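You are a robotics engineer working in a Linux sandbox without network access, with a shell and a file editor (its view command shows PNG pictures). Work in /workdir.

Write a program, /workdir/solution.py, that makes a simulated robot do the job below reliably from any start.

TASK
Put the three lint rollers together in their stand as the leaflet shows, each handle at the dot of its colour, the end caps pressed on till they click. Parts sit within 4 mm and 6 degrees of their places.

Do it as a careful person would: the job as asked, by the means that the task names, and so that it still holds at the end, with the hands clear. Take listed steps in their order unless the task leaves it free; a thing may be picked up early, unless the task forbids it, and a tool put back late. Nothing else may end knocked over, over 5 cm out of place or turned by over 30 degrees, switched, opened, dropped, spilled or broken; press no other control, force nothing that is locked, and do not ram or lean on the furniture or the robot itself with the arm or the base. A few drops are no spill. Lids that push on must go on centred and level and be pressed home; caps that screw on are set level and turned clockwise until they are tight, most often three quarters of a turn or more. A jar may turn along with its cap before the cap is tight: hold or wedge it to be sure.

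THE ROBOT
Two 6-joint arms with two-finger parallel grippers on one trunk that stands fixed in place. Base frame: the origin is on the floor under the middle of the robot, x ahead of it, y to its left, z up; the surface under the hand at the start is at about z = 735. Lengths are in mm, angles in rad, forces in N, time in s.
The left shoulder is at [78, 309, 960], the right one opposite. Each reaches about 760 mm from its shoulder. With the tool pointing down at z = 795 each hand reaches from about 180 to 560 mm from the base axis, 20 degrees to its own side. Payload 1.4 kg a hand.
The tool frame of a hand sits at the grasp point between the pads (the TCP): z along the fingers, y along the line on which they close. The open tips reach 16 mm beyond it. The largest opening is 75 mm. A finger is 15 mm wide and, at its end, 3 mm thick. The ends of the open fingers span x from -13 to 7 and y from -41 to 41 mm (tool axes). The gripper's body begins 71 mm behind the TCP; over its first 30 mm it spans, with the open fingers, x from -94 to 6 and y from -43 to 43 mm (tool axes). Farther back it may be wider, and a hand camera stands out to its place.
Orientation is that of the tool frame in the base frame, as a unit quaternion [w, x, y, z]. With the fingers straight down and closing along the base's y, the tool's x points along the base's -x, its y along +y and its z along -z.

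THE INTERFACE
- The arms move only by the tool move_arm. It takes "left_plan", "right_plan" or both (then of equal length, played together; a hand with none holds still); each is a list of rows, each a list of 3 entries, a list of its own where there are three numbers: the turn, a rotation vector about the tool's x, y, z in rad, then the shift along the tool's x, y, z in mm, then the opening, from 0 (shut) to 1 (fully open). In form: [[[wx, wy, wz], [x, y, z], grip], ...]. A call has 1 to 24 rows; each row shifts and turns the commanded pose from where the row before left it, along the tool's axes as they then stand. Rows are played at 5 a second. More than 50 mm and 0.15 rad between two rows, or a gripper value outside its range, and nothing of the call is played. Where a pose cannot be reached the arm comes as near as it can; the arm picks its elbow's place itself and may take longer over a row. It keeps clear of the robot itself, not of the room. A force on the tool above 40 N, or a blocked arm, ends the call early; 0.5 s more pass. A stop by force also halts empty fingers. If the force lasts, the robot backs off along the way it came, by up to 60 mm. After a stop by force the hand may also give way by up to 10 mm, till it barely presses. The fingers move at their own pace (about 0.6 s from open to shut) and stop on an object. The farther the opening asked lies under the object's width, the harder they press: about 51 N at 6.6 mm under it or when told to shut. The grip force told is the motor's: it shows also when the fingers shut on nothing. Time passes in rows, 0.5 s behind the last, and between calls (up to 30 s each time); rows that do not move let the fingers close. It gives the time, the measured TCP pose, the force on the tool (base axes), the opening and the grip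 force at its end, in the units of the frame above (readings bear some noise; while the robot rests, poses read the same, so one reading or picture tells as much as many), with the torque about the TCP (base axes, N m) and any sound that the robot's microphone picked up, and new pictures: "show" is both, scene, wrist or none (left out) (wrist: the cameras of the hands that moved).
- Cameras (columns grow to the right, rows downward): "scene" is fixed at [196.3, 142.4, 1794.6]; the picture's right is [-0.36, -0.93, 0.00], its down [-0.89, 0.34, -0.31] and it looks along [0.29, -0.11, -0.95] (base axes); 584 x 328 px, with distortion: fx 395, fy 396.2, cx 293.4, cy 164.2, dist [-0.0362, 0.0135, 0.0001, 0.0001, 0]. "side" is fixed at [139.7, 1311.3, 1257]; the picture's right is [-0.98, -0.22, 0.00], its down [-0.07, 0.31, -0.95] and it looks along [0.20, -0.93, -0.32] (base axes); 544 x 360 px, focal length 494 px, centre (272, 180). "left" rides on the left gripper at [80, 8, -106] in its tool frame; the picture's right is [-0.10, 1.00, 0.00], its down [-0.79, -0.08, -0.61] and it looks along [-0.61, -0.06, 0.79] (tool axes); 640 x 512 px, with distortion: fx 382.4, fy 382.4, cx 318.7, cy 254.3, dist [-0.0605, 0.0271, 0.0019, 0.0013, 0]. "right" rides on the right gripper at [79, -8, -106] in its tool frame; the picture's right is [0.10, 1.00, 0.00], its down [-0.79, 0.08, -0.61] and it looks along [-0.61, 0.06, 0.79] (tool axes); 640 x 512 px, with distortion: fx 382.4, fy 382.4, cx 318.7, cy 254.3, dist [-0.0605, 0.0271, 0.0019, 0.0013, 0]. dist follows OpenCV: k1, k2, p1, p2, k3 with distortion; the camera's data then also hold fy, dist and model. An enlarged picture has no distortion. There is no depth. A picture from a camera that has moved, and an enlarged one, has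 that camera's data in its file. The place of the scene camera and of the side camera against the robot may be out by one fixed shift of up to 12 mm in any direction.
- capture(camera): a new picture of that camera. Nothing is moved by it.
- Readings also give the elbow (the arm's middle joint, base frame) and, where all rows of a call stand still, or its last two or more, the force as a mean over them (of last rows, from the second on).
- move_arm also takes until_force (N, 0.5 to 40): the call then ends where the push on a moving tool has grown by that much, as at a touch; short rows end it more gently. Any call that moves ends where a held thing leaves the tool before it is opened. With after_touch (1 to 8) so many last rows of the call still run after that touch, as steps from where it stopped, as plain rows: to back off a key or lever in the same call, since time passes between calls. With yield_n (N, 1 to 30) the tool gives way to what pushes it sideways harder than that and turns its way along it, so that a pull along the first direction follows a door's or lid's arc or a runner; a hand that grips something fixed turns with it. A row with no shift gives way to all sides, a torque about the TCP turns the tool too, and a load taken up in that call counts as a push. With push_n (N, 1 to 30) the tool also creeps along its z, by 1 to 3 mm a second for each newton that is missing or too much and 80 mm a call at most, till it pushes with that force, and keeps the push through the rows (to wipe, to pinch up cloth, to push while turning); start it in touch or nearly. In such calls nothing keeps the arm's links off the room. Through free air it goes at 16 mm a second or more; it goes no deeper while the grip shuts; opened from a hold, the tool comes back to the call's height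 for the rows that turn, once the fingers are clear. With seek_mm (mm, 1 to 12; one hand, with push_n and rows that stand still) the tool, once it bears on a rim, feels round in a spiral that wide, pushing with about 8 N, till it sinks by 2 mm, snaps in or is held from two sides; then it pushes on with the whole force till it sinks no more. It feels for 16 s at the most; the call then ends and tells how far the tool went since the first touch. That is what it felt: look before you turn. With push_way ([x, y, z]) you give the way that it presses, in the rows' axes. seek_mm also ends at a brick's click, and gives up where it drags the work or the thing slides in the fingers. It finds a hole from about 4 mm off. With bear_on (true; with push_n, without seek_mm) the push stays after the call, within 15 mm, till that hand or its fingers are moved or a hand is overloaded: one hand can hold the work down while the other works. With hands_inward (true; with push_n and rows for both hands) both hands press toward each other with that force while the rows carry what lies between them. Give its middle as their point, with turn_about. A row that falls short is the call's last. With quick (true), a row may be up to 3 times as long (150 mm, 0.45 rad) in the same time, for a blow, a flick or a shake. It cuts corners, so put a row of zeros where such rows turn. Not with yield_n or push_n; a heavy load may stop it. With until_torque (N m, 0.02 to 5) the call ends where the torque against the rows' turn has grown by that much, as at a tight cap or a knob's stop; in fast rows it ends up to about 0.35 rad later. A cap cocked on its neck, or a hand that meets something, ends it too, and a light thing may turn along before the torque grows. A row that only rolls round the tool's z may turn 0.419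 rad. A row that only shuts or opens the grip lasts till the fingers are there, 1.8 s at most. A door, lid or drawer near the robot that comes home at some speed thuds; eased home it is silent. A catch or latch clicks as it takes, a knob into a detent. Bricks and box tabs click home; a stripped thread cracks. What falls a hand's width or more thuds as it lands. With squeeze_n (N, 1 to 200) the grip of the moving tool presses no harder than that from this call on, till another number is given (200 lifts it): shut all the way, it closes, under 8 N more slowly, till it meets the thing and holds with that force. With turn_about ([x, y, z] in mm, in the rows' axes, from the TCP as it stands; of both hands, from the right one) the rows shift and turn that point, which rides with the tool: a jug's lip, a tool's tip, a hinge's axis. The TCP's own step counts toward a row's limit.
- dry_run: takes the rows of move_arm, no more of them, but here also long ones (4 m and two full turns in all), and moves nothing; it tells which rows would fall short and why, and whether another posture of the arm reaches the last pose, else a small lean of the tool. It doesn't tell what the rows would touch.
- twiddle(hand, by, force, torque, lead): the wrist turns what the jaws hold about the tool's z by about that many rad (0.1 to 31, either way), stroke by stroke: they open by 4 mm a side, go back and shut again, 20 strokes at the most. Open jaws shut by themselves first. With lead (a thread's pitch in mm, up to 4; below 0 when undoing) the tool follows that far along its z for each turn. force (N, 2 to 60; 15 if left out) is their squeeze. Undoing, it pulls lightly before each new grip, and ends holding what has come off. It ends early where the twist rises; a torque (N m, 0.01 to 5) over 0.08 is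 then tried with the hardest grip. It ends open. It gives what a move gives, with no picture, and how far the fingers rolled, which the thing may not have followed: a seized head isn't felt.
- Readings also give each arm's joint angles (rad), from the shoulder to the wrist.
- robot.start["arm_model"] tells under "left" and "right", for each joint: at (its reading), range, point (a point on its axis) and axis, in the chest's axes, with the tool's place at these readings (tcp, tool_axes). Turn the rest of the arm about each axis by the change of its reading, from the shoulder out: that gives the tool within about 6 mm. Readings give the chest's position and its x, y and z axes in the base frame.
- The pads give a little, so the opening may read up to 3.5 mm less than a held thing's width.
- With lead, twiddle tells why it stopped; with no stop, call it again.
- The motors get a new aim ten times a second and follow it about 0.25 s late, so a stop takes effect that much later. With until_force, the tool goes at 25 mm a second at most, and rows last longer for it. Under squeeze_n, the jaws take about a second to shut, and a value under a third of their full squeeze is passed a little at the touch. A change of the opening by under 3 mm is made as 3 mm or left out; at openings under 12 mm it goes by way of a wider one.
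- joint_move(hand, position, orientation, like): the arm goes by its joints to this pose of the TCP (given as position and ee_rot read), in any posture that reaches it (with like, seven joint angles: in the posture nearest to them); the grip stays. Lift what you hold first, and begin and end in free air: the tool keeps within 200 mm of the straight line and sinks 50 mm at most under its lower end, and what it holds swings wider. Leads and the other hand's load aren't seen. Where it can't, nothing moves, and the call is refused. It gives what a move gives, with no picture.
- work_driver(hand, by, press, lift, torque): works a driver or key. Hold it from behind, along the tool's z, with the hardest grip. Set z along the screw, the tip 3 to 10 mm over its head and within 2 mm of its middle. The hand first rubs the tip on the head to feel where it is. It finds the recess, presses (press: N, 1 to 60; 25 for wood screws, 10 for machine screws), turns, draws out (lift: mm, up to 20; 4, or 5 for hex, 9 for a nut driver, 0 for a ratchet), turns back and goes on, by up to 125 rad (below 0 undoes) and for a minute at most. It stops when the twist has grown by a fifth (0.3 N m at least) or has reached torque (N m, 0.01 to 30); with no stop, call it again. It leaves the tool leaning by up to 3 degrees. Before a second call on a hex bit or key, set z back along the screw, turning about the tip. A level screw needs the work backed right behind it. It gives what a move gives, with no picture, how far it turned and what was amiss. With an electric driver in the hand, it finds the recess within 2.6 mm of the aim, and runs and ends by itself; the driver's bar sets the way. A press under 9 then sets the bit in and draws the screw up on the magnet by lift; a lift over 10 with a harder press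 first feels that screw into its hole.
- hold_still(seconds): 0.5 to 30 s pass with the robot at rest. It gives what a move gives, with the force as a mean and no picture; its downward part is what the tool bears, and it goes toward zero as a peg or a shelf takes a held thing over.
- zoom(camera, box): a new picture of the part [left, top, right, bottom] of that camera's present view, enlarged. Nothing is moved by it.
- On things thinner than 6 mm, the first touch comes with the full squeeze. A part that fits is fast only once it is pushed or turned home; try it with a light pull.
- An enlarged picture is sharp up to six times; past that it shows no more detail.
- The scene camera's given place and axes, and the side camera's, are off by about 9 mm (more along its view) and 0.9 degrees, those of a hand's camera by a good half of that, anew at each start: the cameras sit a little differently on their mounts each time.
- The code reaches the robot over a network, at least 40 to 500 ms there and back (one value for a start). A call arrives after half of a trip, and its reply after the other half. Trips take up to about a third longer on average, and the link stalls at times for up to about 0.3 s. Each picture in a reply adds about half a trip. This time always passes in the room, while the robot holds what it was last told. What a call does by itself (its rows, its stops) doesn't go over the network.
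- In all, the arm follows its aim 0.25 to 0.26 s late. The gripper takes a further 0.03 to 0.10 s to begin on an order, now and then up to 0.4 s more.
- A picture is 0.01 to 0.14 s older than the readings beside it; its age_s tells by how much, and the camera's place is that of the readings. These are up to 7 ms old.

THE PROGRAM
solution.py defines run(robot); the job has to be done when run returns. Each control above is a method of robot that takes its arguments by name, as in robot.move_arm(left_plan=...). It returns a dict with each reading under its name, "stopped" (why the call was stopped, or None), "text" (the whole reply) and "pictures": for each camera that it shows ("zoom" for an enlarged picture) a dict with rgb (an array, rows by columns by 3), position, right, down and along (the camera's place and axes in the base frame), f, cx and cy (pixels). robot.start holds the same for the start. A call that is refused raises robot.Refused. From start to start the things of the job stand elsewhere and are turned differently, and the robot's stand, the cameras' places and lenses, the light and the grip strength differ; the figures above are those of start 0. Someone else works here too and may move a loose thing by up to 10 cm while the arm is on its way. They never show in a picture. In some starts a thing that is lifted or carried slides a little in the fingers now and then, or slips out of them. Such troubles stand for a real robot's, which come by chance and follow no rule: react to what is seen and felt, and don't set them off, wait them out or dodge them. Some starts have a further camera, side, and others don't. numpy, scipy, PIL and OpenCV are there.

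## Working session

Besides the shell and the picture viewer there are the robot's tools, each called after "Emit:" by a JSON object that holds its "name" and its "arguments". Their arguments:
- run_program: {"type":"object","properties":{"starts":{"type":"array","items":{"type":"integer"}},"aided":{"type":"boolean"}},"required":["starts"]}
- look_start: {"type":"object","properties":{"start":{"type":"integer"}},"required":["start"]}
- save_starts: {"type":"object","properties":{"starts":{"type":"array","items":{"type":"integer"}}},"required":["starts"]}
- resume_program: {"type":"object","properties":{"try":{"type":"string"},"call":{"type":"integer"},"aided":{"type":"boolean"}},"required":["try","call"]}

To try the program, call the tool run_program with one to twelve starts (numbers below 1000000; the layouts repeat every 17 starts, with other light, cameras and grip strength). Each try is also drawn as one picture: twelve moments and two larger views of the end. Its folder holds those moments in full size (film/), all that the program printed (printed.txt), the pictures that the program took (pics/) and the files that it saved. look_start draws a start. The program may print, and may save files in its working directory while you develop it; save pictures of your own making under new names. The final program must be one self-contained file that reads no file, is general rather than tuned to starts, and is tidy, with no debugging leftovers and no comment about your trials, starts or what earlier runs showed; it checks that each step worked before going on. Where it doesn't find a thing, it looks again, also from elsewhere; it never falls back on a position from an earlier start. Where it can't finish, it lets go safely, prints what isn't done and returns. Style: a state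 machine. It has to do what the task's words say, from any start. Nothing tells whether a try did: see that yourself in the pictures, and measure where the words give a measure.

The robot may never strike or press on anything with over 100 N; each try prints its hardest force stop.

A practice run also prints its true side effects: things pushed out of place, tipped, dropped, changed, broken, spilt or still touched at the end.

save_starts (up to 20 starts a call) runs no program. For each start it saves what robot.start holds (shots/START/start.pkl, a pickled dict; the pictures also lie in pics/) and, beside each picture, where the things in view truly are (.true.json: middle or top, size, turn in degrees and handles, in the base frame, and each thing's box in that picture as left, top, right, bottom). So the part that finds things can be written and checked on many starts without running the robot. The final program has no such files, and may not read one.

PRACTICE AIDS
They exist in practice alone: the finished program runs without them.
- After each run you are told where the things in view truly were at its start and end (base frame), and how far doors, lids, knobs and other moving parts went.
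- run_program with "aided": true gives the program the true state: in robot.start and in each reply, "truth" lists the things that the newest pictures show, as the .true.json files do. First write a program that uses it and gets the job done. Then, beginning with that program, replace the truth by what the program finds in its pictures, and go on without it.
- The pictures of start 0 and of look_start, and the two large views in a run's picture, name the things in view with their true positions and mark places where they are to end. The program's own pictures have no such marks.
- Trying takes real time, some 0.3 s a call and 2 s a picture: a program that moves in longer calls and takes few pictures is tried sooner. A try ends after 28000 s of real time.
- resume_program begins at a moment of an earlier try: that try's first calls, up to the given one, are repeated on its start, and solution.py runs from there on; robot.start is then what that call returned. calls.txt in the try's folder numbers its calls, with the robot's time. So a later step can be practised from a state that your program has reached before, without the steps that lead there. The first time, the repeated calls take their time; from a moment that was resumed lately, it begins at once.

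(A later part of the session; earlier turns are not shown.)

Emit:
{"name": "run_program", "arguments": {"starts": [1000,1001,1002,1003,1006,1008,1009,1010], "aided": true}}

```text
start 1000: the program ran to its end; ended at 974 s after 676 calls; force stops 0; side effects: none; picture: runs/055_start1000/film.png
truly, at the start (base frame, mm): roller stand middle [393.0, 132.0, 758.0], turned -91.0 degrees; red roller handle middle [372.0, 357.0, 744.0], turned -95.0 degrees; roller spool middle [290.0, 193.0, 774.0], turned 3.0 degrees; sticky refill middle [393.0, -124.0, 772.0], turned 51.0 degrees; yellow roller handle middle [334.0, 421.0, 744.0], turned -89.0 degrees; roller spool middle [207.0, 309.0, 774.0], turned -8.0 degrees; sticky refill middle [288.0, 111.0, 772.0], turned 99.0 degrees; blue roller handle middle [373.0, 283.0, 744.0], turned -90.0 degrees; roller spool middle [227.0, 118.0, 774.0], turned 8.0 degrees; sticky refill middle [521.0, -160.0, 772.0], turned 142.0 degrees; roller end cap middle [329.0, -50.0, 741.0], turned 74.0 degrees; roller end cap middle [186.0, -10.0, 741.0], turned 91.0 degrees; roller end cap middle [318.0, -228.0, 741.0], turned 154.0 degrees; conditioner bottle middle [430.0, -290.0, 774.0], turned -96.0 degrees; pot lid middle [350.0, -300.0, 740.0], turned -90.0 degrees; pot lid middle [275.0, -300.0, 740.0], turned -90.0 degrees
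truly, at the end (base frame, mm): roller stand middle [393.0, 132.0, 758.0], turned -91.0 degrees; red roller handle middle [380.0, 342.0, 744.0], turned -98.0 degrees; roller spool middle [290.0, 193.0, 774.0], turned 3.0 degrees; sticky refill middle [393.0, -124.0, 772.0], turned 51.0 degrees; yellow roller handle middle [323.0, 415.0, 744.0], turned -87.0 degrees; roller spool middle [207.0, 309.0, 774.0], turned -8.0 degrees; sticky refill middle [288.0, 111.0, 772.0], turned 99.0 degrees; blue roller handle middle [373.0, 290.0, 744.0], turned -93.0 degrees; roller spool middle [227.0, 118.0, 774.0], turned 8.0 degrees; sticky refill middle [521.0, -160.0, 772.0], turned 142.0 degrees; roller end cap middle [329.0, -50.0, 741.0], turned 74.0 degrees; roller end cap middle [186.0, -10.0, 741.0], turned 91.0 degrees; roller end cap middle [318.0, -228.0, 741.0], turned 154.0 degrees; lint roller leaflet middle [583.0, 149.0, 868.0], turned -88.0 degrees; toothbrush handle middle [260.0, -660.0, 770.0], turned -90.0 degrees; night cream pot middle [255.0, -513.0, 750.0], turned -90.0 degrees

start 1001: the program ran to its end; ended at 1441 s after 735 calls; force stops 0; side effects: none; picture: runs/055_start1001/film.png
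truly, at the start (base frame, mm): roller stand middle [479.0, 189.0, 758.0], turned -127.0 degrees; red roller handle middle [460.0, 412.0, 744.0], turned -88.0 degrees; roller spool middle [342.0, 289.0, 774.0], turned -4.0 degrees; sticky refill middle [540.0, -95.0, 772.0], turned 49.0 degrees; yellow roller handle middle [428.0, 474.0, 744.0], turned -95.0 degrees; roller spool middle [330.0, 122.0, 774.0], turned 59.0 degrees; sticky refill middle [293.0, -76.0, 772.0], turned 88.0 degrees; blue roller handle middle [491.0, 348.0, 744.0], turned -89.0 degrees; roller spool middle [452.0, -72.0, 774.0], turned 136.0 degrees; sticky refill middle [439.0, -158.0, 772.0], turned -107.0 degrees; roller end cap middle [516.0, 3.0, 741.0], turned 12.0 degrees; roller end cap middle [327.0, 29.0, 741.0], turned -117.0 degrees; roller end cap middle [326.0, -168.0, 741.0], turned -144.0 degrees; pot lid middle [375.0, -250.0, 740.0], turned -90.0 degrees; bottle cap middle [375.0, -320.0, 747.0], turned -90.0 degrees; pot lid middle [450.0, -250.0, 740.0], turned -90.0 degrees
truly, at the end (base frame, mm): roller stand middle [479.0, 189.0, 758.0], turned -127.0 degrees; red roller handle middle [441.0, 419.0, 744.0], turned -88.0 degrees; roller spool middle [342.0, 289.0, 774.0], turned -4.0 degrees; sticky refill middle [540.0, -95.0, 772.0], turned 49.0 degrees; yellow roller handle middle [401.0, 485.0, 744.0], turned -97.0 degrees; roller spool middle [330.0, 122.0, 774.0], turned 59.0 degrees; sticky refill middle [293.0, -76.0, 772.0], turned 88.0 degrees; blue roller handle middle [499.0, 356.0, 744.0], turned -89.0 degrees; roller spool middle [452.0, -72.0, 774.0], turned 136.0 degrees; sticky refill middle [439.0, -158.0, 772.0], turned -107.0 degrees;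 roller end cap middle [516.0, 3.0, 741.0], turned 12.0 degrees; roller end cap middle [327.0, 29.0, 741.0], turned -117.0 degrees; roller end cap middle [326.0, -168.0, 741.0], turned -144.0 degrees; toothbrush handle middle [360.0, -610.0, 770.0], turned -90.0 degrees; lint roller leaflet middle [691.0, 160.0, 868.0], turned -90.0 degrees; lip balm middle [355.0, -680.0, 766.0], turned -90.0 degrees

start 1002: the program ran to its end; ended at 1739 s after 1022 calls; force stops 0; side effects: none; picture: runs/055_start1002/film.png
truly, at the start (base frame, mm): roller stand middle [351.0, 170.0, 758.0], turned 85.0 degrees; red roller handle middle [370.0, 405.0, 744.0], turned -86.0 degrees; roller spool middle [201.0, 351.0, 774.0], turned 69.0 degrees; sticky refill middle [259.0, 272.0, 772.0], turned 11.0 degrees; yellow roller handle middle [360.0, 469.0, 744.0], turned -93.0 degrees; roller spool middle [448.0, 83.0, 774.0], turned -94.0 degrees; sticky refill middle [404.0, -138.0, 772.0], turned 16.0 degrees; blue roller handle middle [349.0, 341.0, 744.0], turned -95.0 degrees; roller spool middle [401.0, -5.0, 774.0], turned 180.0 degrees; sticky refill middle [230.0, 152.0, 772.0], turned 84.0 degrees; roller end cap middle [293.0, -5.0, 741.0], turned 157.0 degrees; roller end cap middle [212.0, 41.0, 741.0], turned -164.0 degrees; roller end cap middle [286.0, -144.0, 741.0], turned -161.0 degrees; pot lid middle [275.0, -250.0, 740.0], turned -90.0 degrees; pot lid middle [350.0, -250.0, 740.0], turned -90.0 degrees; conditioner bottle middle [430.0, -240.0, 774.0], turned -96.0 degrees
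truly, at the end (base frame, mm): roller stand middle [351.0, 170.0, 758.0], turned 85.0 degrees; red roller handle middle [334.0, 393.0, 744.0], turned -93.0 degrees; roller spool middle [201.0, 351.0, 774.0], turned 69.0 degrees; sticky refill middle [259.0, 272.0, 772.0], turned 11.0 degrees; yellow roller handle middle [323.0, 469.0, 744.0], turned -93.0 degrees; roller spool middle [448.0, 83.0, 774.0], turned -94.0 degrees; sticky refill middle [404.0, -138.0, 772.0], turned 16.0 degrees; blue roller handle middle [349.0, 341.0, 744.0], turned -94.0 degrees; roller spool middle [401.0, -5.0, 774.0], turned 180.0 degrees; sticky refill middle [230.0, 152.0, 772.0], turned 84.0 degrees; roller end cap middle [212.0, 41.0, 741.0], turned -164.0 degrees; roller end cap middle [286.0, -144.0, 741.0], turned -161.0 degrees; toothbrush handle middle [260.0, -610.0, 770.0], turned -90.0 degrees; lip balm middle [255.0, -680.0, 766.0], turned -90.0 degrees; night cream pot middle [255.0, -463.0, 750.0], turned -90.0 degrees; bottle cap middle [275.0, -385.0, 747.0], turned -90.0 degrees

start 1003: the program ran to its end; ended at 1206 s after 707 calls; force stops 0; side effects: none; picture: runs/055_start1003/film.png
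truly, at the start (base frame, mm): roller stand middle [540.0, 132.0, 758.0], turned 100.0 degrees; red roller handle middle [515.0, 408.0, 744.0], turned -90.0 degrees; roller spool middle [437.0, 156.0, 774.0], turned 160.0 degrees; sticky refill middle [397.0, -49.0, 772.0], turned -113.0 degrees; yellow roller handle middle [511.0, 469.0, 744.0], turned -86.0 degrees; roller spool middle [403.0, 247.0, 774.0], turned 26.0 degrees; sticky refill middle [356.0, -175.0, 772.0], turned -139.0 degrees; blue roller handle middle [489.0, 329.0, 744.0], turned -80.0 degrees; roller spool middle [485.0, -71.0, 774.0], turned 125.0 degrees; sticky refill middle [651.0, -181.0, 772.0], turned 52.0 degrees; roller end cap middle [428.0, 74.0, 741.0], turned -88.0 degrees; roller end cap middle [356.0, 47.0, 741.0], turned 1.0 degrees; roller end cap middle [562.0, -148.0, 741.0], turned 170.0 degrees; pot lid middle [425.0, -250.0, 740.0], turned -90.0 degrees; bottle cap middle [425.0, -320.0, 747.0], turned -90.0 degrees; pot lid middle [500.0, -250.0, 740.0], turned -90.0 degrees
truly, at the end (base frame, mm): roller stand middle [540.0, 132.0, 758.0], turned 100.0 degrees; red roller handle middle [508.0, 406.0, 744.0], turned -97.0 degrees; roller spool middle [437.0, 156.0, 774.0], turned 160.0 degrees; sticky refill middle [397.0, -49.0, 772.0], turned -113.0 degrees; yellow roller handle middle [506.0, 458.0, 744.0], turned -98.0 degrees; roller spool middle [403.0, 247.0, 774.0], turned 26.0 degrees; sticky refill middle [356.0, -175.0, 772.0], turned -139.0 degrees; blue roller handle middle [479.0, 334.0, 744.0], turned -89.0 degrees; roller spool middle [485.0, -71.0, 774.0], turned 125.0 degrees; sticky refill middle [651.0, -181.0, 772.0], turned 52.0 degrees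; roller end cap middle [428.0, 74.0, 741.0], turned -88.0 degrees; roller end cap middle [356.0, 47.0, 741.0], turned 1.0 degrees; roller end cap middle [562.0, -148.0, 741.0], turned 170.0 degrees; lint roller leaflet middle [723.0, 168.0, 868.0], turned -92.0 degrees; toothbrush handle middle [410.0, -610.0, 770.0], turned -90.0 degrees; lip balm middle [405.0, -680.0, 766.0], turned -90.0 degrees

start 1006: the program ran to its end; ended at 1287 s after 805 calls; force stops 0; side effects: none; picture: runs/055_start1006/film.png
truly, at the start (base frame, mm): roller stand middle [485.0, 210.0, 758.0], turned -90.0 degrees; red roller handle middle [476.0, 458.0, 744.0], turned -91.0 degrees; roller spool middle [399.0, 320.0, 774.0], turned 65.0 degrees; sticky refill middle [395.0, 226.0, 772.0], turned 161.0 degrees; yellow roller handle middle [477.0, 524.0, 744.0], turned -91.0 degrees; roller spool middle [559.0, 260.0, 774.0], turned -91.0 degrees; sticky refill middle [438.0, -96.0, 772.0], turned 146.0 degrees; blue roller handle middle [477.0, 387.0, 744.0], turned -87.0 degrees; roller spool middle [311.0, 189.0, 774.0], turned 163.0 degrees; sticky refill middle [611.0, -146.0, 772.0], turned -160.0 degrees; roller end cap middle [399.0, 143.0, 741.0], turned 32.0 degrees; roller end cap middle [312.0, 72.0, 741.0], turned 119.0 degrees; roller end cap middle [359.0, -53.0, 741.0], turned -33.0 degrees; pot lid middle [375.0, -200.0, 740.0], turned -90.0 degrees; pot lid middle [450.0, -200.0, 740.0], turned -90.0 degrees; bottle cap middle [375.0, -270.0, 747.0], turned -90.0 degrees
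truly, at the end (base frame, mm): roller stand middle [485.0, 210.0, 758.0], turned -90.0 degrees; red roller handle middle [464.0, 459.0, 744.0], turned -90.0 degrees; roller spool middle [399.0, 320.0, 774.0], turned 65.0 degrees; sticky refill middle [395.0, 226.0, 772.0], turned 161.0 degrees; yellow roller handle middle [451.0, 533.0, 744.0], turned -100.0 degrees; roller spool middle [559.0, 260.0, 774.0], turned -91.0 degrees; sticky refill middle [438.0, -96.0, 772.0], turned 146.0 degrees; blue roller handle middle [456.0, 389.0, 744.0], turned -99.0 degrees; roller spool middle [311.0, 189.0, 774.0], turned 163.0 degrees; sticky refill middle [611.0, -146.0, 772.0], turned -160.0 degrees; roller end cap middle [399.0, 143.0, 741.0], turned 32.0 degrees; roller end cap middle [312.0, 72.0, 741.0], turned 119.0 degrees; roller end cap middle [359.0, -53.0, 741.0], turned -33.0 degrees; lint roller leaflet middle [691.0, 210.0, 868.0], turned -90.0 degrees; toothbrush handle middle [360.0, -560.0, 770.0], turned -90.0 degrees; lip balm middle [355.0, -630.0, 766.0], turned -90.0 degrees

start 1008: the program ran to its end; ended at 1092 s after 665 calls; force stops 0; side effects: none; picture: runs/055_start1008/film.png
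truly, at the start (base frame, mm): roller stand middle [399.0, 223.0, 758.0], turned -90.0 degrees; red roller handle middle [341.0, 451.0, 744.0], turned -90.0 degrees; roller spool middle [193.0, 484.0, 774.0], turned -105.0 degrees; sticky refill middle [290.0, 278.0, 772.0], turned -137.0 degrees; yellow roller handle middle [322.0, 521.0, 744.0], turned -95.0 degrees; roller spool middle [422.0, -1.0, 774.0], turned -83.0 degrees; sticky refill middle [332.0, 38.0, 772.0], turned 0.0 degrees; blue roller handle middle [319.0, 376.0, 744.0], turned -93.0 degrees; roller spool middle [238.0, 208.0, 774.0], turned -45.0 degrees; sticky refill middle [446.0, -72.0, 772.0], turned -31.0 degrees; roller end cap middle [307.0, 109.0, 741.0], turned -158.0 degrees; roller end cap middle [233.0, 38.0, 741.0], turned -67.0 degrees; roller end cap middle [238.0, -137.0, 741.0], turned -16.0 degrees; pot lid middle [275.0, -200.0, 740.0], turned -90.0 degrees; pot lid middle [350.0, -200.0, 740.0], turned -90.0 degrees; conditioner bottle middle [430.0, -190.0, 774.0], turned -96.0 degrees
truly, at the end (base frame, mm): roller stand middle [399.0, 223.0, 758.0], turned -90.0 degrees; red roller handle middle [313.0, 449.0, 744.0], turned -92.0 degrees; roller spool middle [193.0, 484.0, 774.0], turned -105.0 degrees; sticky refill middle [290.0, 278.0, 772.0], turned -137.0 degrees; yellow roller handle middle [304.0, 531.0, 744.0], turned -94.0 degrees; roller spool middle [422.0, -1.0, 774.0], turned -83.0 degrees; sticky refill middle [332.0, 38.0, 772.0], turned 0.0 degrees; blue roller handle middle [294.0, 380.0, 744.0], turned -93.0 degrees; roller spool middle [238.0, 208.0, 774.0], turned -45.0 degrees; sticky refill middle [446.0, -72.0, 772.0], turned -31.0 degrees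; roller end cap middle [307.0, 109.0, 741.0], turned -158.0 degrees; roller end cap middle [233.0, 38.0, 741.0], turned -67.0 degrees; roller end cap middle [238.0, -137.0, 741.0], turned -16.0 degrees; toothbrush handle middle [260.0, -560.0, 770.0], turned -90.0 degrees; lip balm middle [255.0, -630.0, 766.0], turned -90.0 degrees; lint roller leaflet middle [591.0, 210.0, 868.0], turned -90.0 degrees

start 1009: the program ran to its end; ended at 1112 s after 724 calls; force stops 0; side effects: none; picture: runs/055_start1009/film.png
truly, at the start (base frame, mm): roller stand middle [465.0, 294.0, 758.0], turned -79.0 degrees; red roller handle middle [410.0, 512.0, 744.0], turned -88.0 degrees; roller spool middle [269.0, 319.0, 774.0], turned 161.0 degrees; sticky refill middle [363.0, 127.0, 772.0], turned -70.0 degrees; yellow roller handle middle [418.0, 571.0, 744.0], turned -88.0 degrees; roller spool middle [315.0, -86.0, 774.0], turned 91.0 degrees; sticky refill middle [268.0, 178.0, 772.0], turned 119.0 degrees; blue roller handle middle [385.0, 457.0, 744.0], turned -90.0 degrees; roller spool middle [243.0, 424.0, 774.0], turned 145.0 degrees; sticky refill middle [455.0, 83.0, 772.0], turned 46.0 degrees; roller end cap middle [355.0, 261.0, 741.0], turned -94.0 degrees; roller end cap middle [462.0, 3.0, 741.0], turned -79.0 degrees; roller end cap middle [289.0, 70.0, 741.0], turned 115.0 degrees; pot lid middle [325.0, -150.0, 740.0], turned -90.0 degrees; pot lid middle [400.0, -150.0, 740.0], turned -90.0 degrees; bottle cap middle [325.0, -220.0, 747.0], turned -90.0 degrees
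truly, at the end (base frame, mm): roller stand middle [465.0, 294.0, 758.0], turned -79.0 degrees; red roller handle middle [389.0, 515.0, 744.0], turned -87.0 degrees; roller spool middle [269.0, 319.0, 774.0], turned 161.0 degrees; sticky refill middle [363.0, 127.0, 772.0], turned -70.0 degrees; yellow roller handle middle [391.0, 578.0, 744.0], turned -86.0 degrees; roller spool middle [315.0, -86.0, 774.0], turned 91.0 degrees; sticky refill middle [268.0, 178.0, 772.0], turned 119.0 degrees; blue roller handle middle [352.0, 459.0, 744.0], turned -91.0 degrees; roller spool middle [243.0, 424.0, 774.0], turned 145.0 degrees; sticky refill middle [455.0, 83.0, 772.0], turned 46.0 degrees; roller end cap middle [355.0, 261.0, 741.0], turned -94.0 degrees; roller end cap middle [462.0, 3.0, 741.0], turned -79.0 degrees; roller end cap middle [289.0, 70.0, 741.0], turned 115.0 degrees; lip balm middle [305.0, -580.0, 766.0], turned -90.0 degrees; toothbrush handle middle [310.0, -510.0, 770.0], turned -90.0 degrees; lint roller leaflet middle [641.0, 260.0, 868.0], turned -90.0 degrees

start 1010: the program ran to its end; ended at 1152 s after 736 calls; force stops 0; side effects: none; picture: runs/055_start1010/film.png
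truly, at the start (base frame, mm): roller stand middle [557.0, 195.0, 758.0], turned -82.0 degrees; red roller handle middle [480.0, 407.0, 744.0], turned -91.0 degrees; roller spool middle [448.0, 131.0, 774.0], turned 101.0 degrees; sticky refill middle [358.0, 126.0, 772.0], turned 24.0 degrees; yellow roller handle middle [527.0, 472.0, 744.0], turned -97.0 degrees; roller spool middle [382.0, 340.0, 774.0], turned 98.0 degrees; sticky refill middle [733.0, -119.0, 772.0], turned 77.0 degrees; blue roller handle middle [510.0, 346.0, 744.0], turned -89.0 degrees; roller spool middle [357.0, -97.0, 774.0], turned -43.0 degrees; sticky refill middle [440.0, -38.0, 772.0], turned -60.0 degrees; roller end cap middle [468.0, 39.0, 741.0], turned 105.0 degrees; roller end cap middle [383.0, 41.0, 741.0], turned 73.0 degrees; roller end cap middle [351.0, -165.0, 741.0], turned 85.0 degrees; pot lid middle [425.0, -250.0, 740.0], turned -90.0 degrees; bottle cap middle [425.0, -320.0, 747.0], turned -90.0 degrees; pot lid middle [500.0, -250.0, 740.0], turned -90.0 degrees
truly, at the end (base frame, mm): roller stand middle [557.0, 195.0, 758.0], turned -82.0 degrees; red roller handle middle [391.0, 411.0, 744.0], turned -93.0 degrees; roller spool middle [448.0, 131.0, 774.0], turned 101.0 degrees; sticky refill middle [358.0, 126.0, 772.0], turned 24.0 degrees; yellow roller handle middle [521.0, 471.0, 744.0], turned -104.0 degrees; roller spool middle [382.0, 340.0, 774.0], turned 98.0 degrees; sticky refill middle [733.0, -119.0, 772.0], turned 77.0 degrees; blue roller handle middle [497.0, 345.0, 744.0], turned -90.0 degrees; roller spool middle [357.0, -97.0, 774.0], turned -43.0 degrees; sticky refill middle [440.0, -38.0, 772.0], turned -60.0 degrees; roller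 end cap middle [468.0, 39.0, 741.0], turned 105.0 degrees; roller end cap middle [383.0, 41.0, 741.0], turned 73.0 degrees; roller end cap middle [351.0, -165.0, 741.0], turned 85.0 degrees; toothbrush handle middle [410.0, -610.0, 770.0], turned -90.0 degrees; lint roller leaflet middle [741.0, 160.0, 868.0], turned -90.0 degrees; night cream pot middle [405.0, -463.0, 750.0], turned -90.0 degrees
```

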